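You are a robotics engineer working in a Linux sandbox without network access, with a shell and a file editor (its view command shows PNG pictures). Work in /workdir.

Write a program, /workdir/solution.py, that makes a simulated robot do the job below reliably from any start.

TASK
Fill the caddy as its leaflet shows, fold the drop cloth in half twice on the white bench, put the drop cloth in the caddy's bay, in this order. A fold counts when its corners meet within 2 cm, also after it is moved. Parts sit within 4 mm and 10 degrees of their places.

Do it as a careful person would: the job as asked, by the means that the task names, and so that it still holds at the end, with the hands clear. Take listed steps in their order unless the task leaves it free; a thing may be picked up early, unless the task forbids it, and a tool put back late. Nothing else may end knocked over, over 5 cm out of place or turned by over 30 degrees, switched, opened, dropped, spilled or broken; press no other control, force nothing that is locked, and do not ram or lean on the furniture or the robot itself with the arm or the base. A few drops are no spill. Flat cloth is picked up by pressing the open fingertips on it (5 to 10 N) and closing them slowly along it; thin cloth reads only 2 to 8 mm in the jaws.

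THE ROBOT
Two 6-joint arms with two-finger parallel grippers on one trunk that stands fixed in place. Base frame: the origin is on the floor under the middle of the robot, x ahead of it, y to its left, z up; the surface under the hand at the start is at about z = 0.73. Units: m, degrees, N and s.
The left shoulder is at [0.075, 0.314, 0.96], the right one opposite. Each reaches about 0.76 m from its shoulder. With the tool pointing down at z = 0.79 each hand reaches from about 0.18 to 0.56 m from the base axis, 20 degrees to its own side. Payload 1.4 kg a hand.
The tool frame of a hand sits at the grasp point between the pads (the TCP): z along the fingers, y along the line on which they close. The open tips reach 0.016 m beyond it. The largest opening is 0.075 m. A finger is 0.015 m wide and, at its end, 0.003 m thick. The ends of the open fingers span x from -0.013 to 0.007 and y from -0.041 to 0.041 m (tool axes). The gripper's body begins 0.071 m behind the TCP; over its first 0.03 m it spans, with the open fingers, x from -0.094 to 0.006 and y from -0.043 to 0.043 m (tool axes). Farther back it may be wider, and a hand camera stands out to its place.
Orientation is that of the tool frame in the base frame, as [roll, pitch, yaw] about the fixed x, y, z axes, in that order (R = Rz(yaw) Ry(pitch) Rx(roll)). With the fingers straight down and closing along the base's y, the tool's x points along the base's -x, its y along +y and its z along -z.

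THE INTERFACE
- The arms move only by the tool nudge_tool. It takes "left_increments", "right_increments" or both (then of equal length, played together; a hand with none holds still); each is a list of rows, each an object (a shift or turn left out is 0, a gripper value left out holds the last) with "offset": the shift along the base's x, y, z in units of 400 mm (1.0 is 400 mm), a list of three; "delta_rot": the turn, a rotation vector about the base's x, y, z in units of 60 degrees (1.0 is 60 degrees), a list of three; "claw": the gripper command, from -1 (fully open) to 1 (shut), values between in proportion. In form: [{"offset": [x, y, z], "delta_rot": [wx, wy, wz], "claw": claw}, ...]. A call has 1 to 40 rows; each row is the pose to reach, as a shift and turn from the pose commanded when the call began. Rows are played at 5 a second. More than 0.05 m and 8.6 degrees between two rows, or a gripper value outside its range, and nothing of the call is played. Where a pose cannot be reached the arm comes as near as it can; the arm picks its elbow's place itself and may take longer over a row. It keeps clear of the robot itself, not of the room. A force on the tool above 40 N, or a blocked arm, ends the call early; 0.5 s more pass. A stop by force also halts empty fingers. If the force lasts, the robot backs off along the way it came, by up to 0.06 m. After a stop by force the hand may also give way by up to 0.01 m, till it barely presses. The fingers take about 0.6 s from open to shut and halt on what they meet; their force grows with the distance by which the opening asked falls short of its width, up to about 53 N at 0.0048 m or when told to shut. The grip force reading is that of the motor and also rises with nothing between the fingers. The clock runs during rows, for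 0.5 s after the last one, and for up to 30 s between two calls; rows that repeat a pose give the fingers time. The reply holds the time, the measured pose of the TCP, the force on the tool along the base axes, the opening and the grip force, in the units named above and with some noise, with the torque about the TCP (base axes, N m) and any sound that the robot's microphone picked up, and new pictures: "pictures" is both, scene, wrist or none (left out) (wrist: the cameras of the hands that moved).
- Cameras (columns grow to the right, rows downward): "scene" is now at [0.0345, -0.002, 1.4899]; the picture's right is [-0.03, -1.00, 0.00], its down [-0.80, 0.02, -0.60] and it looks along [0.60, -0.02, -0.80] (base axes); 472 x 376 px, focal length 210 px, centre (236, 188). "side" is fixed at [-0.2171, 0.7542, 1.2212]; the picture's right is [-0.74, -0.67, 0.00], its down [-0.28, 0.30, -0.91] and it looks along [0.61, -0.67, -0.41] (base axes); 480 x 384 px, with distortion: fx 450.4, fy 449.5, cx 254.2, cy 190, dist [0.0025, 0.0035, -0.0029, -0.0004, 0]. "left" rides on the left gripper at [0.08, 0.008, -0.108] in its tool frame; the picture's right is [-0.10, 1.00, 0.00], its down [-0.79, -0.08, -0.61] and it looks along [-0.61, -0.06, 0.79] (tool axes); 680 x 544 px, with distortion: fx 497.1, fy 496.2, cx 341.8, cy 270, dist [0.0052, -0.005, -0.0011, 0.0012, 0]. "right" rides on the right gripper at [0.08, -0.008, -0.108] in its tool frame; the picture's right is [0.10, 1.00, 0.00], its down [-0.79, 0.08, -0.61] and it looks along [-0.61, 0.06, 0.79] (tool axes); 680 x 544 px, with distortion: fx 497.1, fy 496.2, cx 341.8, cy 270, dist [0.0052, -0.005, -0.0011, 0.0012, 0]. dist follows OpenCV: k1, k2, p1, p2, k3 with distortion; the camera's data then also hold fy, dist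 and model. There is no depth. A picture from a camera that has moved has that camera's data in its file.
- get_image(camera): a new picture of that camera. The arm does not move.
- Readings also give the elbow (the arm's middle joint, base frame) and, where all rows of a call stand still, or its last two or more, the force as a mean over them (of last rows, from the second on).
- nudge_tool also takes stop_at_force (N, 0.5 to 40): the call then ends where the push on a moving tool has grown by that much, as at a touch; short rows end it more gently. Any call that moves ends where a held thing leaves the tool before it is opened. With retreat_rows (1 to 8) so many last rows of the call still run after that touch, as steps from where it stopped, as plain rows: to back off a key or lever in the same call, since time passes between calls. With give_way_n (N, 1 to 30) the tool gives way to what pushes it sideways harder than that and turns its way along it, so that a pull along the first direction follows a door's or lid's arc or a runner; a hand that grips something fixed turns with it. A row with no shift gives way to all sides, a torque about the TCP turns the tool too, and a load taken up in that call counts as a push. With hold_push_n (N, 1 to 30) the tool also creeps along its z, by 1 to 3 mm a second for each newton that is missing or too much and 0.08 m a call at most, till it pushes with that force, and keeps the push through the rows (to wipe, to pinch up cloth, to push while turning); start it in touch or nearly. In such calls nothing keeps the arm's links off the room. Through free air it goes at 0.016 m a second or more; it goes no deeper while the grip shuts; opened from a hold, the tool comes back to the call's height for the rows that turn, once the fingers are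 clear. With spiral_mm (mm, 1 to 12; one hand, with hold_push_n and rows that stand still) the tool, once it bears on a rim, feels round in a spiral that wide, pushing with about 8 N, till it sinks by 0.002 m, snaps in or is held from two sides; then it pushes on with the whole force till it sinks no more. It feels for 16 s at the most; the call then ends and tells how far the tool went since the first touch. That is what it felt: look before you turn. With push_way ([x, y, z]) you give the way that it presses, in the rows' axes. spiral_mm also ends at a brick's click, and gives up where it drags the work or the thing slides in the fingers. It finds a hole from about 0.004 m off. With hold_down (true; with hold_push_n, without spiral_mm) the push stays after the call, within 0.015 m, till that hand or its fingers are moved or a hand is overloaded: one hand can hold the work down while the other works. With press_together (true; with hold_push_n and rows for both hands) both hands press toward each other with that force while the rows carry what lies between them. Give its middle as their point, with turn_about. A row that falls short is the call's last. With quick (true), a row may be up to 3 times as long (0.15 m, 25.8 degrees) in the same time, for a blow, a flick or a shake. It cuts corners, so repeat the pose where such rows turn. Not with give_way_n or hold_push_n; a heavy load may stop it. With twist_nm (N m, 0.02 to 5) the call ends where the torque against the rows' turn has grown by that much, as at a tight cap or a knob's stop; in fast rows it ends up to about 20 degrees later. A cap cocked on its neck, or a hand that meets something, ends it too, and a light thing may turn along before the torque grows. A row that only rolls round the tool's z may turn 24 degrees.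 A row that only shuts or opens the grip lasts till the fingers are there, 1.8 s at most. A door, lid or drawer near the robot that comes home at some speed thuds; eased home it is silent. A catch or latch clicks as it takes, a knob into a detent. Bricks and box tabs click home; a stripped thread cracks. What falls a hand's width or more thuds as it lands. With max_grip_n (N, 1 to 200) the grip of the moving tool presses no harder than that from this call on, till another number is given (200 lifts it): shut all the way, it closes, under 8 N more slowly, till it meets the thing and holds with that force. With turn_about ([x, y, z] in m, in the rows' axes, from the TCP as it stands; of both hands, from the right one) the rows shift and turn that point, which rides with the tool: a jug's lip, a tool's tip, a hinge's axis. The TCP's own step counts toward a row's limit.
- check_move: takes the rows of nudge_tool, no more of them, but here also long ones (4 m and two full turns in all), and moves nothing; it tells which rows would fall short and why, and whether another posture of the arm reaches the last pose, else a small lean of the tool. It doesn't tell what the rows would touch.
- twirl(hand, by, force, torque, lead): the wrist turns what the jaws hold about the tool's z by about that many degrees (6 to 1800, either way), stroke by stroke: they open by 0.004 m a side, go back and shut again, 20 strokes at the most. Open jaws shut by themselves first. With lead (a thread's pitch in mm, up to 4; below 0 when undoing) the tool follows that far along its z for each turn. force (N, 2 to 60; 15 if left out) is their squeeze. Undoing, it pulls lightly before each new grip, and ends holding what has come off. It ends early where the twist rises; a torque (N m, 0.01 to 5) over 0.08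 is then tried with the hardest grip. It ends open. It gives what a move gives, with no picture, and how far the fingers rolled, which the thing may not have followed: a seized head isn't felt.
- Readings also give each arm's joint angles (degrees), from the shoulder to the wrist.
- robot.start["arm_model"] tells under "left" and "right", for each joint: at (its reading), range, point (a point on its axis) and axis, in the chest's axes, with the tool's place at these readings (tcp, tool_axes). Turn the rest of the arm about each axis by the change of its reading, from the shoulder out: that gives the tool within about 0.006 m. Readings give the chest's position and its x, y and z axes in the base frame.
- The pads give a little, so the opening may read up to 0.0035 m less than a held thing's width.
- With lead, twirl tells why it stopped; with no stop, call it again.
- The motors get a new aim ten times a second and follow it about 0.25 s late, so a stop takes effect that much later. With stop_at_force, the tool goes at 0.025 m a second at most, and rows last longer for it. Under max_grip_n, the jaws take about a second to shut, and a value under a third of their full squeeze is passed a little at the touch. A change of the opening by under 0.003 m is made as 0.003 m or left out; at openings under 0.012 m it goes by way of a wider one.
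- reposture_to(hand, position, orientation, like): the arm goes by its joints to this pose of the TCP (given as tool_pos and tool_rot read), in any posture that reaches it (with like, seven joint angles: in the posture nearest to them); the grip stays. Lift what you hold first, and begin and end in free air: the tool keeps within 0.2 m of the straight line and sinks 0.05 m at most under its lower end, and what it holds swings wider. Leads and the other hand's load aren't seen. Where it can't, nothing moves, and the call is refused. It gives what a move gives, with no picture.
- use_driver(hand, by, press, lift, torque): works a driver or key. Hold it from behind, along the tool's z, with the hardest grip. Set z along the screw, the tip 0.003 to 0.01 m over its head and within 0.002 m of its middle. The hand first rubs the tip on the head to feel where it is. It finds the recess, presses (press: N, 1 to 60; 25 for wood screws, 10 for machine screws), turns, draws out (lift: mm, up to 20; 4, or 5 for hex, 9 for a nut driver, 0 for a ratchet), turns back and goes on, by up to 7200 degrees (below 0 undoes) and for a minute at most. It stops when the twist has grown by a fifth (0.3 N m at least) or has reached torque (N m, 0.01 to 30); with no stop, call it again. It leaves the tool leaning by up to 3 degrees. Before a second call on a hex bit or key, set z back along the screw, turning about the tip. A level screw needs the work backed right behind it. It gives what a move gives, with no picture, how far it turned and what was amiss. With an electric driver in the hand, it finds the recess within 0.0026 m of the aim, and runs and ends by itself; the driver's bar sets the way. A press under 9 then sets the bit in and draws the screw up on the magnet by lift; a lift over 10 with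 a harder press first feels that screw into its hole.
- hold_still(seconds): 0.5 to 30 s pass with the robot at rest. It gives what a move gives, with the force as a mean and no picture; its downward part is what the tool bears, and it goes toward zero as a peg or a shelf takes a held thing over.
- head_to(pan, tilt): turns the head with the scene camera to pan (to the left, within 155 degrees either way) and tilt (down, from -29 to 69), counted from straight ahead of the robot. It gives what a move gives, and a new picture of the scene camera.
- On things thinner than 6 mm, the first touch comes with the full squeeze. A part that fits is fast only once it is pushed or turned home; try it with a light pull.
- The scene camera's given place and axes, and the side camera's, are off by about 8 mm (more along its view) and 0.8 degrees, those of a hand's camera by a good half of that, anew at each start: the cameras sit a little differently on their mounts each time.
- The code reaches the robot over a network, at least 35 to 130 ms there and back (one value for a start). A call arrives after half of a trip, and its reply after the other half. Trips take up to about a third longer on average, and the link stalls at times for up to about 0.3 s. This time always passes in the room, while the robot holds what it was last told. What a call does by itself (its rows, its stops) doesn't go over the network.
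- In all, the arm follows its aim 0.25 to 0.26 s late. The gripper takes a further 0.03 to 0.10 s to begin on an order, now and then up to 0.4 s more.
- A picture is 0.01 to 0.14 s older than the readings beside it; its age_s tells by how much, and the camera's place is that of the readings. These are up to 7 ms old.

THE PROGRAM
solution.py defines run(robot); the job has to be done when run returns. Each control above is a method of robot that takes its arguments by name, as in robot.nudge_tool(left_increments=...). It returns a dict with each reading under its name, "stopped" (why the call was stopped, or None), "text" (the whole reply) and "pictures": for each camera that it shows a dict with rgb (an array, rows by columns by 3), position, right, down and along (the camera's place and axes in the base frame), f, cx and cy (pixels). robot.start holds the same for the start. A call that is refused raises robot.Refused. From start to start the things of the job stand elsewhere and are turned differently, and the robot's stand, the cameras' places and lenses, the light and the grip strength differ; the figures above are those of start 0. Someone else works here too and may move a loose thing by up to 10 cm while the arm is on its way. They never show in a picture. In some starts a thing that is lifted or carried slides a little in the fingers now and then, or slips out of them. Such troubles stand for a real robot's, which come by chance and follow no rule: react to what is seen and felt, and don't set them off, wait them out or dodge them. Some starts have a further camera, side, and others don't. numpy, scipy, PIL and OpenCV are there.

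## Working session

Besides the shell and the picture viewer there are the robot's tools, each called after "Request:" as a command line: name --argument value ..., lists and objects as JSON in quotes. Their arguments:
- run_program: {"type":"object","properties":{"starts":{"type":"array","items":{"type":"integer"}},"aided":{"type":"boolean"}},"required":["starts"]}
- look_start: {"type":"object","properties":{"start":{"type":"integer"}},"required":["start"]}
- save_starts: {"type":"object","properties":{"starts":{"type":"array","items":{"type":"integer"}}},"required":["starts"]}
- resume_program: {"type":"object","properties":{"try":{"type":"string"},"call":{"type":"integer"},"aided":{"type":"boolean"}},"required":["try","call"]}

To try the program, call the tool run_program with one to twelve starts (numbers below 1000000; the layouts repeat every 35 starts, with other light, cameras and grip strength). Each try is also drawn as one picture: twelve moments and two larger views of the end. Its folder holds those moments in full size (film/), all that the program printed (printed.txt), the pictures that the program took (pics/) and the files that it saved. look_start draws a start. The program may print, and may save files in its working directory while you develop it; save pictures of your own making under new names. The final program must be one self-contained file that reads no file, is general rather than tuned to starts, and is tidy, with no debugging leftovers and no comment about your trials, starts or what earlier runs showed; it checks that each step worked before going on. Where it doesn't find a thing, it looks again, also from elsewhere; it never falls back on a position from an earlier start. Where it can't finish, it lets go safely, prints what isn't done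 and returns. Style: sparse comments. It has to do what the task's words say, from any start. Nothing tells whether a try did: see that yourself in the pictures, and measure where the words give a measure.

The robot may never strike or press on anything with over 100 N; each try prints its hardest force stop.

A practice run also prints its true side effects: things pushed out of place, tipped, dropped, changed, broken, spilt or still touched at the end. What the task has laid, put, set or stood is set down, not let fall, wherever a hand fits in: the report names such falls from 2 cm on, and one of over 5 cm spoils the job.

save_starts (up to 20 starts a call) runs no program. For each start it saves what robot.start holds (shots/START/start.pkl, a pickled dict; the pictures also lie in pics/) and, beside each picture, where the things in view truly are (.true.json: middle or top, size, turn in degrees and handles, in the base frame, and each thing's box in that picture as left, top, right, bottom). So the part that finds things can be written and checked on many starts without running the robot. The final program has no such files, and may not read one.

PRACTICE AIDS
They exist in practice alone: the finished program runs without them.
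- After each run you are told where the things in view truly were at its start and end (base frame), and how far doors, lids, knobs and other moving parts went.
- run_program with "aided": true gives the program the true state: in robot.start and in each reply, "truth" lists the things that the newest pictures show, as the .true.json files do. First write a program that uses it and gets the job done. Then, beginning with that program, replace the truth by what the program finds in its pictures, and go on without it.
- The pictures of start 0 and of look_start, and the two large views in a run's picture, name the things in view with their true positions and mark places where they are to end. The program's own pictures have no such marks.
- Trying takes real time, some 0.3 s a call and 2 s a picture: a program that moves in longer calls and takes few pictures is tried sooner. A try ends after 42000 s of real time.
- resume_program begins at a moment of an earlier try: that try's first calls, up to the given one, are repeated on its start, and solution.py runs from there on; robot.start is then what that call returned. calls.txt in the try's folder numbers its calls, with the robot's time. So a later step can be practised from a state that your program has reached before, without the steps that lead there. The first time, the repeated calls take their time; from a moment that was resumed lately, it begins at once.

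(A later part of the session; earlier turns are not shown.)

```bash
cd /workdir && cat src/g_parts.py src/h_grasp.py
```

```text
# ---------------------------------------------------- seeing pots and brushes

def ramp(x, low, high):
    return np.clip((x - low) / (high - low), 0, 1)


def blur(image, sigma):
    if sigma < 3:
        return cv2.GaussianBlur(image, (0, 0), sigma)
    size = (int(2.45 * sigma) | 1,) * 2
    return cv2.blur(cv2.blur(image, size), size)


class Profile:
    """A turned shape, in millimetres and degrees.

    Rings are (height, radius, slope of the face below, slope of the face above); stops are (height, radius, tint).
    """

    def __init__(self, rings, stops):
        rows = [(s, r, a, below, above, 0) for s, r, below, above in rings
                for a in (range(-60, 61, 20) if below == above else range(10, 360, 20))]
        rows += [(s, r, 0, 0, 0, side) for s, r, _ in stops for side in (1, -1)]
        patches = [(s, r, a, 0, tint) for s, r, tint in stops for a in (-40, 0, 40)]
        for (s, r, _, _), face, (_, _, tint) in ((rings[0], -90, stops[0]), (rings[-1], 90, stops[-1])):
            patches += [(s, 0.8 * r, a, face, tint) for a in range(0, 360, 30)]
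        self.tints = np.array([patch[4] for patch in patches])
        self.patches = np.transpose([patch[:4] for patch in patches] * np.array([0.001, 0.001, pi / 180, pi / 180]))
        self.rows = np.transpose(rows * np.array([0.001, 0.001, pi / 180, pi / 180, pi / 180, 1]))

    @staticmethod
    def surface(feet, axes, eye, s, r, angles, slopes, sides=0):
        """Points at angles from the side that faces the eye, their radial directions, and how squarely they are seen."""
        feet, axes = feet[:, None], axes[:, None]
        height = ((eye - feet) * axes).sum(-1)
        across = eye - feet - height[..., None] * axes
        distance = norm(across, axis=-1)
        angles = angles + sides * np.arccos(np.minimum(r / np.maximum(distance, 1e-6), 1))
        radial = cos(angles)[..., None] * unit(across) + sin(angles)[..., None] * np.cross(axes, unit(across))
        facing = np.max([cos(slope) * (distance * cos(angles) - r) + sin(slope) * (height - s) for slope in slopes], 0)
        facing = np.where(sides != 0, distance - r, facing) / np.hypot(distance, height - s)
        return feet + s[:, None] * axes + r[:, None] * radial, radial, facing

    def contour(self, feet, axes, eye):
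        """Contour points and tangents for many placings, and which of them face the eye."""
        s, r, angles, below, above, sides = self.rows
        points, radial, facing = self.surface(feet, axes, eye, s, r, angles, (below, above), sides)
        return points, np.where(sides[:, None] != 0, axes[:, None], np.cross(axes[:, None], radial)), facing > 0.1

    def skin(self, feet, axes, eye):
        """Points on the side and on both ends, and which of them face the eye."""
        s, r, angles, slopes = self.patches
        points, _, facing = self.surface(feet, axes, eye, s, r, angles, [slopes])
        return points, facing > 0.25


POT = Profile([(0, 13.5, -90, -45), (1.5, 15, -45, 0), (12, 15, 0, 0), (28, 15, 0, 0), (31.1, 15, 0, 0), (33, 14.7, 0, 0),
               (42.8, 14.7, 0, 45), (44, 13.9, 45, 90)],
              [(4, 15, 'paint'), (9, 15, 'paint'), (13.5, 15, 'label'), (15, 15, 'label'), (20, 15, 'label'), (25, 15, 'label'),
               (29.7, 15, 'paint'), (36, 14.7, 'paint'), (40, 14.7, 'paint')])
BRUSH = Profile([(0, 5, -90, -45), (1.45, 6.45, -45, 0), (62.1, 6.8, 0, 0), (80.35, 6.8, 0, 0), (98, 7.3, 0, 90)],
                [(s, 6.45, 'wood') for s in range(4, 62, 6)] + [(s, 6.8, 'label') for s in (66, 71, 76)] + [(86, 6.6, 'tuft'), (93, 7.05, 'tuft')])


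def tint_maps(r, g, b):
    """From logarithmic colours, how much each pixel looks like each material."""
    redness, warmth, light = r - g, (r + g) / 2 - b, (r + g + b) / 3
    colour = np.abs(redness) + np.abs(warmth)
    neutral = ramp(colour, 0.3, 0.15)
    return {'red': ramp(redness - 0.4 * warmth, 0.2, 0.45),
            'green': ramp(0.6 * np.minimum(warmth, 0) - redness, 0.12, 0.3),
            'blue': ramp(warmth - 0.25 * ramp(light, -0.8, -1.6), -0.35, -0.6),
            'yellow': ramp(warmth - 1.5 * np.abs(redness), 0.35, 0.65),
            'black': np.maximum(neutral * ramp(light, -0.05, -0.35), ramp(light, -1.5, -2) * ramp(colour, 0.6, 0.4)),
            'white': neutral * ramp(light, -1.0, -0.6),
            'label': ramp(colour, 0.6, 0.3) * ramp(light, -1.3, -0.9),
            'wood': ramp(warmth, 0.15, 0.3) * ramp(warmth, 0.8, 0.6) * ramp(redness, 0, 0.08),
            'tuft': ramp(warmth, 0.08, 0.2) * ramp(warmth, 0.6, 0.45),
            'light': ramp(light, -2.5, 0.5)}


class Tints:
    """A picture as maps of how much each pixel looks like each paint, and of edge directions."""

    def __init__(self, view, world):
        self.view, self.lenience = view, 0
        uv = grid(340, 12)[:, :2] + view.centre
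        colours, seen = view.sample(uv)
        ratios = (colours / world.albedo(view.on_plane(uv, BENCH)))[seen]
        known = np.isfinite(ratios[:, 0])
        white = np.median(ratios[known] if known.sum() > 30 else colours[seen], 0).astype(np.float32)
        self.scale = 0.001 * view.focal[0] / norm(view.on_plane([view.centre[0], 150], BENCH + 0.03) - view.p)
        self.scale = max(self.scale, 1.2)
        smooth = blur(np.log(view.image / white + 0.04), 0.5 * self.scale)
        self.maps = {tint: (255 * share).astype(np.uint8) for tint, share in tint_maps(*cv2.split(smooth)).items()}
        gx, gy = (self.scale * cv2.Sobel(smooth, -1, *order, scale=1 / 8) for order in ((1, 0), (0, 1)))
        tensor = blur(np.stack([gx * gx - gy * gy, 2 * gx * gy, gx * gx + gy * gy], -1).mean(2), 0.5 * self.scale)
        crest = cv2.dilate(tensor[..., 2], cv2.getStructuringElement(cv2.MORPH_ELLIPSE, (int(3 * self.scale) | 1,) * 2))
        self.ridges = tensor * ((view.hidden == 0) / (np.sqrt(tensor[..., 2] * crest) + 0.018 ** 2))[..., None]

    def without(self, parts):
        picture = copy(self)
        picture.view = self.view.without(parts)
        return picture

    def share(self, tint, uv, chosen):
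        """The mean of a map over the chosen points that are in view; one half if there are none."""
        values, visible = self.view.sample(uv, self.maps[tint])
        visible &= chosen
        return ((values * visible).sum(1) / 255 + 0.5) / (visible.sum(1) + 1)

    def promise(self, name, middles):
        """A quick guess of where a part may be, and where that can be seen."""
        a, b, strength = np.moveaxis(blur(self.ridges, 10 * self.scale), -1, 0)
        tint = blur(self.maps[name if name in PAINTS else 'wood'].astype(np.float32), 6 * self.scale)
        return self.view.sample(self.view.project(middles), tint * (strength - 0.7 * np.hypot(a, b)))

    def score(self, name, feet, axes, sunk):
        """How well each placing of a part fits edges and tints, and the share of it that is in view."""
        view, profile = self.view, POT if name in PAINTS else BRUSH
        points, tangents, facing = profile.contour(feet, axes, view.p)
        uv = view.project(points)
        x, y = np.moveaxis(unit(view.project(points + 1e-4 * tangents) - uv), -1, 0)
        ridges, seen = view.sample(uv, self.ridges)
        facing &= profile.rows[0] >= sunk
        seen &= facing
        edges = (((y * y - x * x) * ridges[..., 0] - 2 * x * y * ridges[..., 1]) * seen).sum(1) / (seen.sum(1) + 3)
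        points, shown = profile.skin(feet, axes, view.p)
        uv, shown = view.project(points), shown & (profile.patches[0] >= sunk)
        bands = {tint: profile.tints == tint for tint in profile.tints}
        main, *others = (self.share(name if tint == 'paint' else tint, uv[:, band], shown[:, band]) for tint, band in bands.items())
        if name in ('black', 'white'):
            paint, label = (self.share('light', uv, shown & band & (profile.patches[3] == 0)) for band in bands.values())
            main = main * (ramp(label - paint, -0.05, 0.12) if name == 'black' else ramp(label - paint, 0.25, 0.08))
            self.debug = label - paint  #D
        return edges * np.maximum(main, self.lenience) * (0.7 + 0.3 * np.mean(others, 0)), seen.sum(1) / facing.sum(1)


def joint_score(pictures, name, feet, axes, sunk=0):
    total, weight = np.zeros(len(feet)), np.full(len(feet), 0.15)
    for picture in pictures:
        inside = np.flatnonzero((np.abs(picture.view.project(feet) - [340, 210]) < [390, 260]).all(1))
        for first in range(0, len(inside), 400):
            some = inside[first:first + 400]
            scores, shares = picture.score(name, feet[some], axes[some], sunk)
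            total[some] += scores * shares ** 2
            weight[some] += shares ** 2
    return total / weight


def fit_part(part, views, reaches, spread, frame=np.eye(3)):
    """Move the part till its contour fits the pictures. The spread of turn and shift is along the frame's axes."""
    state, profile = np.zeros(6), POT if part.is_pot else BRUSH
    for reach in reaches:
        residuals, jacobians, visible = [], [], 0
        for view in views:
            points, tangents, facing = (a[0] for a in profile.contour(part.foot[None], part.axis[None], view.p))
            pixel = norm(part.middle - view.p) / view.focal[0]
            facing = facing & (profile.rows[0] >= part.sunk)
            pixels, normal, found, seen = view.match(Edges(points, tangents, 0), max(np.round(reach / pixel), 1.5))
            found, visible = found & facing, visible + (seen & facing).sum()
            residual, gradient = view.misfit(points[found], pixels[found], normal[found])
            residuals.append(residual * pixel)
            jacobians.append(twist_jacobian(points[found] @ frame, gradient @ frame, part.middle @ frame) * pixel)
        residual, jacobian, step = np.concatenate(residuals), np.vstack(jacobians), np.zeros(6)
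        for _ in range(3):
            step += robust_step(residual + jacobian @ step, jacobian, reach / 4, state + step, np.array(spread))
        state += step
        R = turn(frame @ step[:3])
        part = part.moved(part.middle - R @ part.middle + frame @ step[3:], R)
    part.quality = np.exp(-((residual + jacobian @ step) / 0.0005) ** 2).sum() / (visible + 5)
    return part


def find_part(name, pictures, world, centre, reach):
    """The places round centre where the part seems to stand or lie, best first."""
    model = Part(name, centre)
    spots = at_height(centre, 0) + grid(reach, 0.003)
    spots = spots.reshape(round(len(spots) ** 0.5), -1, 3)
    spots[..., 2] = world.floor(spots)
    ground, spots = np.isfinite(spots[..., 2]), np.nan_to_num(spots, nan=BENCH)
    directions = level(radians(np.arange(0, 180 if model.is_pot else 360, 12 if model.is_pot else 6)))
    found, many = [], 900 if name in ('red', 'yellow', 'green', 'blue') else 3000
    for axes, rise, count in ((UP[None], model.length / 2, many), (directions, model.radius, 8 * many // len(directions))) if ground.any() else ():
        values, seen = np.swapaxes([picture.promise(name, spots + rise * UP) for picture in pictures], 0, 1)
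        values = (values * seen).sum(0) / (seen.sum(0) + 0.3)
        middles = spots[ground][np.argsort(-values[ground])[:count]] + rise * UP
        scores = np.array([joint_score(pictures, name, middles - axis * model.length / 2, np.tile(axis, (len(middles), 1)))
                           for axis in axes])
        best, axes = scores.max(0), axes[scores.argmax(0)]
        for _ in range(5):
            i = best.argmax()
            if best[i] > 0.1:
                found.append(settle(Part(name, middles[i] - axes[i] * model.length / 2, axes[i]), pictures))
            best[norm(middles - middles[i], axis=1) < 0.015] = 0
    return sorted(found, key=lambda part: -part.score)


def find_near(part, pictures):
    """The part within two centimetres of where it should be, at any height."""
    frame = frame_along(unit(part.middle - pictures[0].view.p), pictures[0].view.R[:, 0])
    shifts = np.vstack([grid(0.02, 0.002) + depth * UP for depth in np.arange(-3, 4) * 0.007]) @ frame.T
    scores = joint_score(pictures, part.name, part.foot + shifts, np.tile(part.axis, (len(shifts), 1)), part.sunk)
    best = shifts[np.argsort(-scores * (1 - 8 * norm(shifts, axis=1)))[:2]]
    return max((settle(part.moved(shift, np.eye(3)), pictures) for shift in best), key=lambda fit: fit.score)


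def rated(part, pictures):
    part.score = joint_score(pictures, part.name, part.foot[None], part.axis[None], part.sunk)[0] * np.sqrt(part.quality)
    return part


def settle(part, pictures):
    """Refine a rough placing, either way round."""
    views = [picture.view for picture in pictures]
    spread = [0.025, 0.025, 0.2, 0.004, 0.004, 0.002]
    fits = [rated(fit_part(guess, views, (0.003, 0.002, 0.0012, 0.0008, 0.0006), spread), pictures)
            for guess in [part, part.reversed()][:1 if part.sunk else 2]]
    fits.sort(key=lambda fit: -fit.score * (0.6 if fit.axis[2] < -0.8 else 1))
    fits[0].rival = fits[-1].score  #D
    return fits[0]


def find_held(held, picture):
    """The part in the tool frame, after whatever it has slid or turned in the fingers."""
    view, picture.lenience = picture.view, 0.6 if held.is_pot else 1
    p, R = view.tool()

    def refined(guess):
        fit = fit_part(guess, [view], (0.0012, 0.0008, 0.0006, 0.0005), [0.02, 0.06, 0.02, 0.002, 0.001, 0.002], R)
        return rated(fit, [picture])

    guess = held.moved(p, R)
    across = unit(np.cross(R[:, 1], guess.middle - view.p))
    shifts = grid(0.012, 0.001)[:, :2]
    shifts = shifts[np.abs(wrap(shifts[:, 1] * 500 * pi)) < 1] @ [across, np.cross(across, R[:, 1])]
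    axes = np.repeat(about(R[:, 1], radians(np.arange(-27, 28, 3))) @ guess.axis, len(shifts), 0)
    feet = guess.middle + np.resize(shifts, axes.shape) - axes * held.length / 2
    scores = joint_score([picture], held.name, feet, axes, held.sunk)
    same = refined(guess)
    moved = max((refined(Part(held.name, feet[i], axes[i], held.sunk)) for i in np.argsort(-scores)[:3]), key=lambda fit: fit.score)
    turned = refined(moved.reversed())
    log('   held scores', [round(float(f.score), 2) for f in (same, moved, turned)])  #D
    best = max((1.1 * same.score, 0, same), (moved.score, 1, moved), (0.8 * turned.score * (not held.sunk), 2, turned))[2]
    return best.seen_from(p, R), best.score


def find_seat(part, view, world):
    """Where the picture shows the part's seat, or None. Corrects the caddy's place."""
    caddy, name = world.caddy, part.name
    masked = view.without([part, *(world.parts[other] for other in world.done)])
    across = frame_along(unit(world.seat(name).foot - view.p), view.R[:, 0])
    for reach in (0.006, 0.024, 0):
        guess = caddy if reach else sweep(caddy, [masked], 0.12, 0.004, radians(np.arange(-30, 31, 3)), 8)[0][1]
        holes, shifts = guess.holes().moved(*guess.frame), grid(reach or 0.01, 0.002) @ across.T
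        camera, edges = copy(masked), Edges.join([holes, guess.rims(guess.local(view.p)).moved(*guess.frame)])
        camera.p = view.p - shifts[masked.support(Edges.join([holes, guess.edges(view)]), shifts, 5).argmax()]
        for reaches in ((12, 8, 5), (5, 3, 2)):
            fitting, visible = fit_camera(camera, edges, reaches, 0.008, 0.005)
        if fitting > 0.5 * visible + 10:
            R = view.R @ camera.R.T
            seat = Part(name, guess.world([*Caddy.HOLES[name][:2], Caddy.FLOOR]), sunk=DEPTH).moved(view.p - R @ camera.p, R)
            caddy.place = guess.place + [0, 0, turn_of(R)[2]]
            caddy.place[:2] += (seat.foot - world.seat(name).foot)[:2]
            world.parts.update({other: world.seat(other) for other in world.done})
            return seat
    return None


# -------------------------------------------------------------------- grasps

SPINS = radians(np.arange(0, 360, 10))


def grips(part):
    """Ways to hold the part, each as the part in the tool frame."""
    ways = []
    for pitch in np.arange(-60, 61, 5) if part.upright else np.arange(-180, 180, 7.5):
        axis = hand_frame(0, radians(pitch)).T @ UP
        spots = ((0.036, 0.002), (0.039, 0.006)) if part.is_pot else ((0.046, 0.003), (0.055, 0.003), (0.066, 0.003))
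        if not part.upright:
            spots = ((0.022, 0.003), (0.022, 0.009), (0.034, 0.006)) if part.is_pot else ((0.05, 0.009), (0.066, 0.009))
        ways += [Part(part.name, depth * UP - height * axis, axis) for height, depth in spots]
    return ways


def pitch_of(held):
    return np.arctan2(-held.axis[0], -held.axis[2])


def holding(held, target, spins, lift=0):
    """Tool poses that put the held part on the target, or above it, turned about its axis."""
    side = NORTH if abs(target.axis[2]) > 0.7 else UP
    R = frame_along(target.axis, side) @ about(UP, spins) @ frame_along(held.axis, NORTH).T
    return target.foot - R @ held.foot + lift * UP, R


def stand_off(p, R):
    """From where the open hand looks at a part and goes to grasp it."""
    return p + R @ [0.01, 0, -0.055], R


def lifted(p, R, sunk):
    """Where the hand takes a part first: straight out of a hole, and out from under the trunk."""
    return p + (0.022 + sunk) * UP + (not sunk) * 0.045 * np.maximum(-R[..., :1, 2], 0) * EAST, R


def comfort(world, arm, helds, target, gap):
    """For each grip and spin how well the arm can work at the target; negative if it cannot."""
    p, R = (np.array(a) for a in zip(*(holding(held, target, SPINS) for held in helds)))
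    away = stand_off(p, R)[0]
    stations = np.array([p, lifted(p, R, target.sunk)[0], away, (p + away) / 2])
    q = arm.joints(stations, R)
    stretch = 1 / np.maximum(sin(np.minimum(q[..., 2].min(0) + 1.33, pi / 2)), 0.1)
    room = np.minimum(0.1 * (margins(q).min((0, -1)) - 0.04), 0.012)
    room[(R[..., 2, 2] > -0.45) | (np.abs(bearing(p - arm.base)) > 1.9) | (stretch > 2.6)] = -1
    spheres, astray = hand_spheres(2 * (target.radius + gap)), ramp(-arm.side * target.foot[1], 0.1, 0.35)
    for at in stations:
        ok = room > 0
        room[ok] = np.minimum(room[ok], world.clearance(spheres, at[ok], R[ok], (target.name,)) - 0.002 - 0.008 * astray)
    for at in [*stations, *(at + rise * UP for at in stations[1:3] for rise in (0.04, 0.08))]:
        ok = room > 0
        room[ok] = np.minimum(room[ok], trunk_clearance(arm, spheres, at[ok], R[ok]) - 0.004)
    askew = np.abs(wrap(bearing(np.cross(R[..., 1], UP)) - bearing(p - arm.base)))
    worth = room + 0.032 - 0.006 * (1 + R[..., 2, 2]) - 0.002 * askew - 0.008 * stretch - 0.016 * astray
    for at, axes in arm.failures:
        worth -= 0.02 * ((norm(p - at, axis=-1) < 0.025) & (norm(R - axes, axis=(-1, -2)) < 0.5))
    return np.where(room > 0, np.maximum(worth, 0.001), -1)


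def resting_places(world, part, wish, count, axis=UP):
    """Free and flat places near the wished one, off the cloth if that can be."""
    spots = at_height(wish, 0) + grid(0.26, 0.0125)
    around = world.floor(spots[:, None] + (part.radius + 0.015 if axis[2] else part.length / 2 + 0.01) * level(np.arange(8) * pi / 4))
    spots[:, 2] = around[:, 0]
    free = world.distance(spots + 0.055 * UP, (part.name,))
    _, cloth, _, caddy = world.regions(spots)
    usable = (np.ptp(around, axis=1) < 0.0005) & (np.abs(world.sheet.local(spots)[:, 0] + 0.035) < 0.135) & ~caddy & (free > 0.035)
    cost = norm((spots - wish)[:, :2], axis=1) - 2 * np.minimum(free, 0.055) + cloth * (0.15 if part.is_pot else 0.3)
    cost[~usable] = np.inf
    for _ in range(count):
        if cost.min() < np.inf:
            spot = spots[cost.argmin()]
            cost[norm(spots - spot, axis=1) < 0.04] = np.inf
            yield Part(part.name, spot if axis[2] else spot + part.radius * UP - axis * part.length / 2, axis)


class Move(NamedTuple):
    worth: float
    arm: Arm
    held: Part
    target: Part
    spin: float


def outlook(world, arm, held, p, R):
    """How well the hand camera sees the held part's foot and the other holes from poses at a seat; 0 to 1."""
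    eye, axes = arm.eye
    holes = np.array([world.seat(name).along(DEPTH) for name in Caddy.HOLES])
    x, y, z = np.moveaxis(((holes - p[:, None] - 0.025 * UP) @ R - eye) @ axes, -1, 0)
    shown = (np.abs(x) < 0.6 * z) & (y > -0.47 * z) & (y < 0.5 * np.abs(x) - 0.13 * z) & (np.abs(x) > 0.012)
    _, y, z = (held.foot - eye) @ axes
    return ramp(y / z, -0.48, -0.33) * (0.5 + 0.5 * ramp(shown.sum(-1), 0, 3)) * (0.5 + 0.5 * ramp(pitch_of(held), 0.1, 0.2))


def move_to(world, arm, ways, target):
    """The best way to put a part on the target, or None; ways holds grips and how good each is to take."""
    moves = []
    for (held, take), puts in zip(ways, comfort(world, arm, [held for held, _ in ways], target, 0.004 if target.sunk else 0.007)
                                  if ways else ()):
        if puts.max() > 0:
            worths = (take + puts + 2 * np.minimum(take, puts)) / 4 - 0.005 * ramp(pitch_of(held), 0.4, 0.1)
            if target.sunk:
                worths -= 0.012 * (1 - outlook(world, arm, held, *holding(held, target, SPINS)))
            moves.append(Move(worths.max(), arm, held, target, SPINS[worths.argmax()]))
    return max(moves, key=lambda move: move.worth, default=None)


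def best_move(world, part, picks, stages=range(4)):
    """Where a part had best go next: its seat, between the arms, upright near one arm, or lying another way."""
    places = {1: lambda arm: resting_places(world, part, np.array([0.33, 0, 0]), 14),
              2: lambda arm: resting_places(world, part, arm.base + 0.3 * level(-0.6 * arm.side), 6),
              3: lambda arm: (place for way in (0, 0.8, -0.8, 1.6, 2.4) for place in resting_places(
                  world, part, arm.base + 0.35 * level(-0.7 * arm.side), 3, level(way * arm.side)))}
    options = []
    for stage in stages:
        for arm, ways in picks.items():
            if not stage:
                move = move_to(world, arm, [way for way in ways if abs(pitch_of(way[0]) - 0.35) < 0.55 + 0.15 * (len(ways) == 1)],
                               world.seat(part.name))
                options += [move._replace(worth=move.worth - 0.012 * (arm.side > 0))] if move else []
                continue
            for target in places[stage](arm) if ways else ():
                if norm(target.middle - part.middle) > 0.04 or target.axis @ part.axis < 0.8 or len(ways) == 1:
                    move = move_to(world, arm, ways, target)
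                    then = move and (move if stage == 2 else plan_move(world, target, range(stage)))
                    if then:
                        options.append(move._replace(worth=min(move.worth, then.worth) - 0.006))
                        if move.worth > 0.024:
                            break
        best = max(options, key=lambda move: move.worth, default=None)
        if best and (stage or best.worth > 0.026):
            break
    return best


def plan_move(world, part, stages=range(4)):
    helds = grips(part)
    picks = {arm: [way for way in zip(helds, comfort(world, arm, helds, part, 0.006).max(1)) if way[1] > 0] for arm in world.arms}
    return best_move(world, part, picks, stages)
```

```bash
cd /workdir && cat src/i_fill.py; sed -n '/^ints = /,/^def first/p' dev/x14.py; cat dev/lib.py dev/dryc.py dev/dc.sh dev/fake.py
```

```text
# --------------------------------------------------------- filling the caddy

SURE = 0.16
LIFT = np.eye(6)[1]
PROBES = np.array([(0, 0), (0, 0), (0, 0), (-1, 0), (1, 0), (0, 1), (0, -1)]) * 0.0013


class Filler(Worker):
    """Brings pots and brushes to the caddy."""

    def glance(self, arm):
        return Tints(self.picture(arm), self.world)

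    def recheck(self, part, pictures):
        """The part near where it should be, with what stands before it masked."""
        others = [other for other in self.world.parts.values() if other.name != part.name]
        return find_near(part, [picture.without(
            other for other in others if norm((other.middle - picture.view.p)[:2]) < norm((part.middle - picture.view.p)[:2]))
            for picture in pictures])

    def notice(self, name, pictures, centre, reach, least=SURE):
        """Look for the part round centre and remember where it is. Gives how sure that is."""
        if not pictures:
            return 0
        parts = self.world.parts
        found = [self.recheck(parts[name], pictures)] if name in parts else []
        if not found or found[0].score < 1.5 * SURE:
            found += [part for part in find_part(name, pictures, self.world, centre, reach) if not found or part.score > 1.3 * found[0].score]
        others = [other for other in parts.values() if other.name != name]
        found = [part for part in found if all(other.distance(part.middle) > 0.01 * (not other.is_pot) for other in others)]
        best = max(found, key=lambda part: part.score, default=None)
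        log('   notice', name, best and f'{best.middle} {best.axis.round(2)} {best.score:.2f} {best.rival:.2f}')  #D
        if best is None or best.score < least:
            return 0
        parts[name] = best.levelled()
        return best.score

    def look_at(self, spot, distance, pitch, arm=None, swing=0):
        """Pictures of a spot on the bench: one, or none if the arm finds no place for it."""
        arm = arm or (self.left if spot[1] > 0 else self.right)
        pose = self.viewpoint(arm, spot, distance, swing, pitch, lowest=0.85)
        with suppress(Trouble):
            if pose:
                self.travel({arm: pose}, openings={arm: OPEN}, rest=1, pictures='wrist')
                return [self.glance(arm)]
        return []

    def search(self, name):
        """Look for a part from above, first where it was last seen and then all over the bench."""
        world = self.world
        x = world.sheet.place[0]
        last = world.parts[name].middle if name in world.parts else np.array([x - 0.2, world.board.place[1], BENCH])
        spots = [np.array([x + dx, y, BENCH]) for dx in (-0.19, 0, 0.15) for y in (-0.55, -0.35, -0.15, 0.05, 0.25, 0.45)]
        for spot in [last] + sorted(spots, key=lambda spot: norm(spot - last)):
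            score = self.notice(name, self.look_at(spot, 0.32, 0), spot, 0.2, SURE / 2)
            if 0 < score < 1.5 * SURE:
                spot = world.parts[name].middle
                score = self.notice(name, self.look_at(spot, 0.2, 15), spot, 0.05)
            if score:
                return
            world.parts.pop(name, None)
        raise Trouble(f'{Part(name, last)} was not found')

    def roomy_opening(self, part, p, R):
        """The widest opening with which the fingers get to and from a grasp."""
        points = np.linspace(p, stand_off(p, R)[0], 4)
        for gap in (0.011, 0.009, 0.007, 0.005):
            if self.world.clearance(hand_spheres(2 * (part.radius + gap)), points, R, (part.name,)).min() > 0.004:
                break
        return 2 * (part.radius + gap)

    def confirm(self, arm, part):
        """Look at the part and its neighbours from close by. Gives the part, or None if it is somewhere else."""
        world, pictures = self.world, [self.glance(arm)]
        if not self.notice(part.name, pictures, part.middle, 0.12):
            self.search(part.name)
            return None
        for other in list(world.parts.values()):
            if other.name != part.name and other.name not in world.done and other.distance(part.middle) < 0.07:
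                other = self.recheck(other, pictures)
                if other.score > 2 * SURE:
                    world.parts[other.name] = other.levelled()
        seen = world.parts[part.name]
        return seen if norm(seen.middle - part.middle) < 0.015 and seen.axis @ part.axis > 0.97 else None

    def take(self, arm, held):
        """Pick the part up. Gives how it lies in the hand, or None if it has to be planned anew."""
        world, part = self.world, self.world.parts[held.name]
        spin = SPINS[comfort(world, arm, [held], part, 0.006).argmax()]
        p, R = arm.attempt = holding(held, part, spin)
        self.travel({arm: stand_off(p, R)}, openings={arm: self.roomy_opening(part, p, R)}, rest=1, pictures='wrist')
        note(self, 'hover', arm)  #D
        part = self.confirm(arm, part)
        if part is None:
            return None
        p, R = holding(held, part, spin)
        halfway, opening = (p + stand_off(p, R)[0]) / 2, self.roomy_opening(part, p, R)
        if world.clearance(hand_spheres(opening), np.array([p, halfway]), R, (part.name,)).min() < -0.002:
            return None
        arrived = self.move({arm: arm.line([(halfway, R), (p, R)])}, 0.3, {arm: opening})
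        if arrived and norm(arm.pose()[0] - p) > 0.003:
            arrived = self.reach({arm: (p, R)}, 0.003, 2, 0.2)
        log('   grasp miss', (1000 * (p - arm.pose()[0]) @ R).round(1), arrived)  #D
        if norm(arm.pose()[0] - p) > 0.005 + 0.003 * arrived:
            self.move({arm: arm.line([stand_off(p, R)])}, 0.3)
            raise Blocked(f'the {arm.name} hand did not get to {part}')
        self.grip({arm: 0}, max_grip_n=28 if part.is_pot else 36)
        note(self, 'gripped', arm)  #D
        p, R = arm.pose()
        if abs(arm.width - 2 * part.radius + 0.0015) > 0.004:
            self.let_go(arm, part)
            raise Trouble(f'the fingers missed {part}')
        guess = part.seen_from(p, R)
        guess.foot[1] = guess.axis[1] = guess.sunk = 0
        self.move({arm: arm.line([lifted(p, R, part.sunk)])}, 0.25, rest=1, pictures='wrist')
        note(self, 'lifted', arm)  #D
        return self.inspect(arm, guess)[0]

    def inspect(self, arm, held):
        """How the part lies in the hand now, and the picture that shows it."""
        if arm.width < 1.4 * held.radius:
            raise Dropped
        picture = self.glance(arm)
        seen, score = find_held(held, picture)
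        log('   held', (1000 * seen.foot).round(1), '%.1f' % np.degrees(pitch_of(seen)), 'moved', (1000 * (seen.foot - held.foot)).round(1), '%.2f' % score)  #D
        return seen if score > 0.12 else held, picture.view

    def let_go(self, arm, part):
        self.ease(arm)
        p, R = arm.pose()
        self.grip({arm: self.roomy_opening(part, p, R)}, 3)
        log('   opening moved', (1000 * (arm.pose()[0] - p)).round(1))  #D
        self.move({arm: arm.line([stand_off(p, R)])}, 0.3, rest=1, pictures='wrist')
        note(self, 'left', arm)  #D

    def poise(self, arm, held, p, R, height):
        """Go to where the shoulder alone would lower the hand by that height to the pose."""
        lever = norm((p + R @ held.foot - arm.base)[:2]) - SHOULDER[0]
        pose = arm.pose(arm.joints(p, R) - LIFT * height / lever)
        if not self.move({arm: arm.line([pose])}, 0.25, rest=1, pictures='wrist') and norm(arm.pose()[0] - pose[0]) > 0.006:
            raise Blocked(f'the {arm.name} hand was stopped on its way down')

    def set_down(self, arm, held, target, spin):
        """Lower the part by the shoulder until that lags behind, and let go."""
        self.travel({arm: holding(held, target, spin, 0.03)}, held, rest=1, pictures='wrist')
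        note(self, 'above', arm)  #D
        held = self.inspect(arm, held)[0]
        p, R = holding(held, target, spin)
        self.poise(arm, held, p, R, 0.015)
        for _ in range(6):
            before = arm.q[1]
            step = np.clip(arm.pose()[0][2] - p[2] - 0.004, 0, 0.008) / -arm.jacobian(target.foot)[2, 1] + 0.016
            self.inch(arm, step * LIFT, free=False)
            log('   down', (1000 * (arm.pose()[0] - p)).round(1), 'short %.2f' % np.degrees(before + step - arm.q[1]), np.degrees(held.moved(*arm.pose()).axis[:2]).round(1))  #D
            height = arm.pose()[0][2] - p[2]
            if height < -0.015 or before + step - arm.q[1] > 0.008 + 0.008 * (height > 0.008):
                break
        if height > 0.016:
            self.move({arm: arm.line([(p + 0.04 * UP, R)])}, 0.25)
            raise Blocked(f'something is in the way of {held}')
        part = self.world.parts[held.name] = held.moved(*arm.pose()).levelled()
        self.let_go(arm, part)
        self.notice(held.name, [self.glance(arm)], part.middle, 0.1)

    def enter(self, arm, held, seat, spin):
        """Bring the part's foot into its hole: the wrist aims, the shoulder lowers. Gives the grip and seat, or None."""
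        bias, misses, aimings = np.zeros(3), 0, 0
        self.poise(arm, held, *holding(held, seat, spin, DEPTH), 0.007)
        while misses < len(PROBES):
            held, view = self.inspect(arm, held)
            part = held.moved(*arm.pose())
            seat = find_seat(part, view, self.world) or seat
            ahead = unit((part.foot - view.p) * [1, 1, 0])
            wanted = seat.along(DEPTH - 0.0007) + PROBES[misses] @ [ahead, np.cross(UP, ahead)]
            J, steps = arm.jacobian(part.foot), np.zeros(6)
            steps[[1, 3, 4]] = np.linalg.solve(J[:, [1, 3, 4]], wanted - part.foot - bias)
            tilt = norm(np.cross(held.moved(*arm.pose(arm.q + steps)).axis, UP))
            height, lever = -steps[1] * J[2, 1], -J[2, 1]
            errors = np.abs(steps) * norm(J, axis=0) * (1 - LIFT)
            log('   aim h %.1f' % (1000 * height), 'wrist', (1000 * steps * norm(J, axis=0))[3:5].round(1), 'tilt %.1f' % np.degrees(tilt), 'lag', np.degrees(arm.lag[[1, 3, 4]]).round(2).tolist())  #D
            aimings += 1
            if aimings > 9:
                misses, aimings = misses + 1, 0
            elif height < 0.0015:
                self.inch(arm, (height - 0.006) / lever * LIFT, free=False, pictures='wrist')
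            elif tilt > 0.045 + 0.005 * aimings:
                self.poise(arm, held, *holding(held, seat, spin, DEPTH), 0.007)
            elif errors.max() > 0.0006 + 0.0001 * aimings or height > 0.014:
                steps[1] = (height > 0.012) * (height - 0.007) / lever
                self.inch(arm, steps * (errors > 0.0005) + steps * LIFT, pictures='wrist')
            else:
                self.inch(arm, (steps[1] + 0.016 + 0.001 / lever) * LIFT, free=False, pictures='wrist')
                view, part = self.picture(arm), held.moved(*arm.pose())
                seat, foot = find_seat(part, view, self.world) or seat, part.foot
                off = foot + bias - seat.along(DEPTH)
                log('TRY', held.name, misses, aimings, 'r %.2f' % lever, 'aimed', (1000 * steps * norm(J, axis=0))[3:5].round(1), 'at', (1000 * np.array([off @ ahead, off @ np.cross(UP, ahead), off[2]])).round(1), 'IN' if off[2] < -0.0022 else 'OUT', 'lag2 %.2f' % np.degrees(arm.aim[1] - arm.q[1] - arm.lag[1].sum()))  #D
                if off[2] < -0.0022 and self.push_home(arm, held, seat, spin):
                    return held, seat
                if abs(off[2]) < 0.004:
                    bias -= 0.6 * (foot - view.p) * (off[2] + 0.0005) / (foot - view.p)[2]
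                misses, aimings = misses + 1, 0
                self.inch(arm, (min(off[2], 0) - 0.006) / lever * LIFT, free=False, pictures='wrist')
        return None

    def push_home(self, arm, held, seat, spin):
        """Lower the part to the bottom of its hole; False if it sticks, and then it is drawn out again."""
        p, R = holding(held, seat, spin)
        for lift, least in ((0.008, 0.014), (-0.003, 0.009), (-0.007, 0.009)):
            self.move({arm: arm.line([(p + lift * UP, R)])}, 0.15, free=False)
            left = held.moved(*arm.pose()).foot[2] - seat.foot[2]
            log('   push', '%.1f' % (1000 * left), (1000 * (arm.pose()[0] - p)).round(1))  #D
            if left < 0.003:
                break
            if left > least + 0.002:
                self.move({arm: arm.line([(p + (DEPTH + 0.004) * UP, R)])}, 0.2, free=False)
                return False
        return True

    def insert(self, arm, held, spin):
        """Seat the part. Gives how it lies in the hand if that has to be planned anew."""
        world, name = self.world, held.name
        planned = world.seat(name)
        self.travel({arm: holding(held, planned, spin, DEPTH + 0.03)}, held, rest=1, pictures='wrist')
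        note(self, 'over', arm)  #D
        seen, view = self.inspect(arm, held)
        seat = find_seat(seen.moved(*arm.pose()), view, world)
        log('   seat', seat and (1000 * (seat.foot - planned.foot)).round(1))  #D
        if seat is None:
            self.refind_caddy()
            raise Trouble(f'the hole for {held} cannot be seen')
        if norm(seat.foot - planned.foot) > 0.02 or seen.axis @ held.axis < 0.98:
            return seen
        result = self.enter(arm, seen, seat, spin)
        if result is None:
            raise Trouble(f'{held} does not go into its hole')
        world.parts[name] = result[1]
        self.let_go(arm, result[1])
        return None

    def check_seated(self, arm, name):
        """Look at the part in the caddy, from other sides if it is hidden."""
        world = self.world
        others = (picture for swing in (0, 45, -45) for picture in self.look_at(world.seat(name).middle, 0.2, 10, arm, swing))
        for picture in chain([self.glance(arm)], others):
            seat = find_seat(world.seat(name), picture.view, world) or world.seat(name)
            part = self.recheck(seat, [picture])
            log('SEATED', name, (1000 * (part.middle - seat.middle)).round(1), part.axis, '%.2f' % part.score, 't %.0f' % self.reply['time'])  #D
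            if part.score > 0.1 and norm(np.cross(part.middle - seat.middle, unit(seat.middle - picture.view.p))) < 0.0035 and part.axis[2] > 0.99:
                world.parts[name] = seat
                world.done.add(name)
                return
            if part.score > 2 * SURE:
                world.parts[name] = part
                return
        self.search(name)

    def refind_caddy(self):
        view = View(self.call('head_to', pan=-35, tilt=55)['pictures']['scene'])
        caddy, share = find_landmark(self.world.caddy, view, radians(np.arange(-42, 43, 6)))
        if share > 0.3:
            self.world.caddy.place = caddy.place
            self.world.parts.update({name: self.world.seat(name) for name in self.world.done})

    def deliver(self, arm, held, target):
        """Put the held part on the target, or else on the next best place. Gives where it went."""
        world, source = self.world, self.world.parts[held.name]
        for attempt in range(8):
            move = attempt < 4 and move_to(world, arm, [(held, 1)], world.seat(held.name) if target.sunk else target)
            move = move or best_move(world, source, {arm: [(held, 1)]}, range(attempt >= 4, 4))
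            if move is None:
                break
            arm.attempt = holding(held, move.target, move.spin)
            with arm.wary():
                held = self.insert(arm, held, move.spin) if move.target.sunk else self.set_down(arm, held, move.target, move.spin)
            if held is None:
                return move.target
        raise Trouble(f'there is no place for {held}')

    def advance(self, name):
        """Bring the part one move nearer to its seat. False if no hand gets at it."""
        world = self.world
        if name not in world.parts:
            self.search(name)
        move, held = plan_move(world, world.parts[name]), None
        if move is None:
            log('NOPLAN', name)  #D
            return False
        log('MOVE', name, move.arm.name, 'pitch %.0f' % np.degrees(pitch_of(move.held)), 'worth %.3f' % move.worth, move.target.foot, 't %.0f' % self.reply['time'])  #D
        try:
            with move.arm.wary():
                held = self.take(move.arm, move.held)
            if held and self.deliver(move.arm, held, move.target).sunk:
                self.check_seated(move.arm, name)
        except Dropped:
            log('DROPPED', name)  #D
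            world.parts[name] = Part(name, at_height(move.arm.pose()[0], BENCH))
            self.search(name)
        return True

    def find_pots(self, views):
        pictures = [Tints(view, self.world) for view in views]
        for name in sorted(PAINTS, key='white'.__eq__):
            self.notice(name, pictures, self.world.board.frame[0], 0.28, SURE / 2)

    def fill(self):
        world = self.world
        for name in [name for name in PAINTS if name not in world.parts]:
            with suppress(Trouble):
                self.search(name)
        for group in (list(PAINTS), [0, 1, 2]):
            for name in group * 3:
                for arm in self.arms:
                    arm.take_heart()
                for _ in range(9):
                    if name in world.done or not self.advance(name):
                        break
            missing = [str(Part(name, UP)) for name in group if name not in world.done]
            if missing:
                raise Trouble(f'not in the caddy: {", ".join(missing)}')
ints = lambda a: str((1000 * np.asarray(a)).round().astype(int).tolist()).replace(' ', '')
fake = lambda w: isinstance(w.robot, Fake)
def near(a, point, heading): radial = bearing(point - a.base); return radial + wrap(heading - radial)
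def sidle(w, a, pose, **k):
    other, = set(w.arms) - {a}; best = -1, None
    for back in (0, .09, .18, .24):
        try:
            via = pose[0] - back * level(bearing(pose[0] - a.base)) + .3 * back * UP, pose[1]
            if trunk_clearance(a, hand_spheres(OPEN), *via) < .012: via = pose[0] + back * (a.side * NORTH + .3 * UP), pose[1]
            path = w.route(a, via); path = np.vstack([path, a.line([pose], path[-1])])
        except Trouble: continue
        best = max(best, (arms_gap({a: path, other: other.q}, .05).min(), path), key=lambda o: o[0])
        if best[0] > .018: break
    log('   GAPS sidle %.3f back %.2f' % (best[0], back))
    if best[0] < .005: raise Trouble('no way')
    w.move({a: best[1]}, **k)
def first(w):
import sys,glob,pickle,json,os,time
sys.path[:0]=['/workdir']
from tile import tile
for _f in sorted(glob.glob('/workdir/src/*.py')): exec(compile(open(_f).read(),_f,'exec'))
np.set_printoptions(precision=4,suppress=True,linewidth=170)
def bgr(a): return np.ascontiguousarray(np.clip(a,0,255).astype(np.uint8)[...,::-1])
def shot(s): return pickle.load(open(f'/workdir/shots/{s}/start.pkl','rb'))
def truth(s): return json.load(open(f'/workdir/shots/{s%35}/pics/000_scene.true.json'))['things']
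def dots(v,uv,col=(255,0,255),r=1,k=1):
    for u in np.reshape(uv,(-1,2)):
        if np.abs(u).max()<5000: cv2.circle(v,(int(((u[0]+.5)*k-.5)*16),int(((u[1]+.5)*k-.5)*16)),int(16*r),col,-1,cv2.LINE_AA,4)
def rect(view,o,ex,ey,nx,ny):
    i,j=np.meshgrid(np.arange(nx),np.arange(ny))
    v,s=view.sample(view.project(np.asarray(o)+i[...,None]*np.asarray(ex)+j[...,None]*np.asarray(ey)));return v,s
def calls(run,pics=True):
    d=glob.glob(f'/workdir/runs/{run}')[0];out=[]
    with open(d+'/calls.pkl','rb') as f:
        while True:
            try:out.append(pickle.load(f))
            except (EOFError,pickle.UnpicklingError):break
    return out
def decode(r):
    r=dict(r)
    if r.get('pictures'):r['pictures']={c:{**p,'rgb':cv2.imdecode(p['rgb'],1)} for c,p in r['pictures'].items()}
    return r
class EndOfLog(BaseException):pass
class Replay:
    class Refused(Exception):pass
    def __init__(s,run):s.c=calls(run);s.start=decode(s.c[0][2]);s.n=0;s.truth={};s._truth(s.start)
    def _truth(s,r):
        t=r.get('truth') or []
        if isinstance(t,dict):t=t.get('things',[])
        if t:s.fresh=t
        for x in t:s.truth[x['name']]=x
    def __getattr__(s,name):
        if name.startswith('_'):raise AttributeError(name)
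        def call(**k):
            s.n+=1
            if s.n>=len(s.c) or s.c[s.n][0]!=name:raise EndOfLog(f'{s.n} wanted {name}')
            s._truth(s.c[s.n][2]);return decode(s.c[s.n][2])
        return call
def log(*a):print(*a)
def true_marks(s):
    T={t['name']:t for t in truth(s)};oc=np.array(T['drop cloth']['own_corners']);c=T['paint caddy'];b=T['brown project board']
    return Caddy([*c['centre'][:2],radians(c['yaw'])]),Board([*b['centre'][:2],radians(b['yaw'])]),Sheet([*oc.mean(0)[:2],bearing(oc[3]+oc[2]-oc[0]-oc[1])])
def gauge(world,s):
    "p,R taking true coordinates to the program's"
    A=np.array([m.frame[0] for m in true_marks(s)[:2]]);B=np.array([world.caddy.frame[0],world.board.frame[0]])
    R=about(UP,bearing(B[1]-B[0])-bearing(A[1]-A[0]));return B[1]-R@A[1],R
def surveyed(run):
    w=Worker(Replay(run));w.world=w.overview();views=w.survey();return w,views
def saved(s):
    "world, views, true parts of a stored survey"
    d=pickle.load(open(f'/workdir/v/sv{s}.pkl','rb'));views=[]
    for e in d['views']:
        v=View.__new__(View);v.__dict__.update(e);v.image=v.image.astype(np.float32);v.blurs={};v.name=v.arm;views.append(v)
    p,R=d['gauge'];T={}
    for t in d['truth']:
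        if 'pot' in t['name']:T[t['name'].split()[0]]=(R@np.array(t['centre'])+p,t['tilt'],t['yaw'])
    return World(*(k(p) for k,p in zip((Caddy,Board,Sheet),d['marks']))),views,T
def crop_part(P,f,size=200,what=None):
    v=P.view;uv=v.project(f.middle);r=(f.length*.55+.012)*497/norm(v.p-f.middle);M=np.array([[2*r/size,0,uv[0]-r],[0,2*r/size,uv[1]-r]])
    src=bgr(v.image) if what is None else bgr(np.repeat(what[...,None],3,2)*255)
    im=cv2.warpAffine(src,M,(size,size),flags=cv2.WARP_INVERSE_MAP|cv2.INTER_CUBIC)
    pts,_,fa=(POT if f.is_pot else BRUSH).contour(f.foot[None],f.axis[None],v.p);dots(im,(v.project(pts[0][fa[0]])-uv+r)*size/2/r,r=.8);return im
def arms_of(run):
    d=pickle.load(open(glob.glob(f'/workdir/runs/{run}')[0]+'/state.pkl','rb'));arms={}
    for s in d['arms']:
        a=Arm.__new__(Arm);a.__dict__.update({'tilt':np.array([-.002*s['side'],.015,0]),'attempt':None,'failures':[],'shyness':0,**s});arms[a.name]=a
    w=World(*(k(p) for k,p in zip((Caddy,Board,Sheet),d['marks'])));w.arms=tuple(arms.values());return arms,w
def view_of(c,n,arms,cam=None):
    r=decode(c[n][2]);cam=cam or next(iter(r['pictures']));a=arms[cam];a.read(r);return View(r['pictures'][cam],a).hide_gripper()
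def arms_from(s):
    d=pickle.load(open(f'/workdir/states/s{s}.pkl','rb'));arms={}
    for x in d['arms']:
        a=Arm.__new__(Arm);a.__dict__.update({'tilt':np.array([-.002*x['side'],.015,0]),'attempt':None,'failures':[],'shyness':0,**x});arms[a.name]=a
    w=World(*(k(p) for k,p in zip((Caddy,Board,Sheet),d['marks'])));w.arms=tuple(arms.values());return arms,w
# dry run of a cloth driver with an ideal robot: dryc.py driver start...
exec(open('/workdir/dev/lib.py').read());exec(open('/workdir/dev/fake.py').read());exec(open('/workdir/dev/rec.py').read())
class Recorder:
    def __new__(c,r):return r
exec(open(f'/workdir/dev/{sys.argv[1]}.py').read())
Arm.learn=lambda *a:None
def log(*a):
    s=' '.join(map(str,a))
    if os.environ.get('V') or any(k in s for k in ('Trac','real','lean got','bay cost')) or ('GAPS' in s and 'GAPS 0.000' not in s):print(s[-900:] if 'Trac' in s else s[:150])
def note(*a):pass
for START in map(int,sys.argv[2:]):
    print('--',START);run(Fake(START))
#!/bin/bash
# dc.sh driver : dry run of a cloth driver on ten starts
cd /workdir; export OMP_NUM_THREADS=1
timeout 550 python dev/dryc.py $1 ${A:-1 2 3 5 7} > /tmp/a.txt 2>&1 & timeout 550 python dev/dryc.py $1 ${B:-8 12 13 15 16} > /tmp/b.txt 2>&1; wait
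cat /tmp/a.txt /tmp/b.txt | grep -v "GAPS \(pair \)\?0.00[0-3]" | grep -v '^ *File\|^ *[~^]\|^Trace\|^$' | grep -v 'GAPS lay\|GAPS which\|GAPS sidle 0.0[2-9]\|GAPS sidle 0.[1-9]' | tr -s ' ' | tr '\n' ';' | sed 's/--/\n--/g; s/GAPS //g'
# ideal robot for dry runs of a driver: exec after lib.py
class Fake:
    class Refused(Exception): pass
    def __init__(s, start):
        s.start = shot(start); s.r = {k: v for k, v in s.start.items()}; s.t = 0; s.n = 0
        s.pose = {h: (np.array(s.r[h + '_tool_pos']), Rotation.from_euler('xyz', s.r[h + '_tool_rot'], degrees=True).as_matrix()) for h in ('left', 'right')}
        s.truth = {t['name']: t for t in truth(start)}; s.fresh = truth(start)
    def floor(s, h, p, R):
        a = getattr(s, 'arms', {}).get(h)
        if a is None: return 0
        p, R = a.pose(inverse(a.base, p, R)); return BENCH + .001 - (p + R @ [0, 0, .0145])[2]
    def nudge_tool(s, **k):
        for h in ('left', 'right'):
            rows = k.get(h + '_increments')
            if rows:
                p, R = s.pose[h]; r = rows[-1]; s.pose[h] = p, R = p + .4 * np.array(r['offset']), turn(np.array(r['delta_rot']) * pi / 3) @ R
                s.r[h + '_tool_pos'] = p + UP * max(0, s.floor(h, p, R)); s.r[h + '_tool_rot'] = Rotation.from_matrix(R).as_euler('xyz', degrees=True); s.r[h + '_width'] = max(.003, (1 - r['claw']) / 2 * OPEN); n = len(rows)
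        s.t += n * .2 + .6; s.n += 1
        return {**s.r, 'time': s.t, 'stopped': None, 'text': ''}
    def __getattr__(s, name):
        if name.startswith('_'): raise AttributeError(name)
        return lambda **k: {**s.r, 'time': s.t, 'stopped': None, 'text': ''}
```

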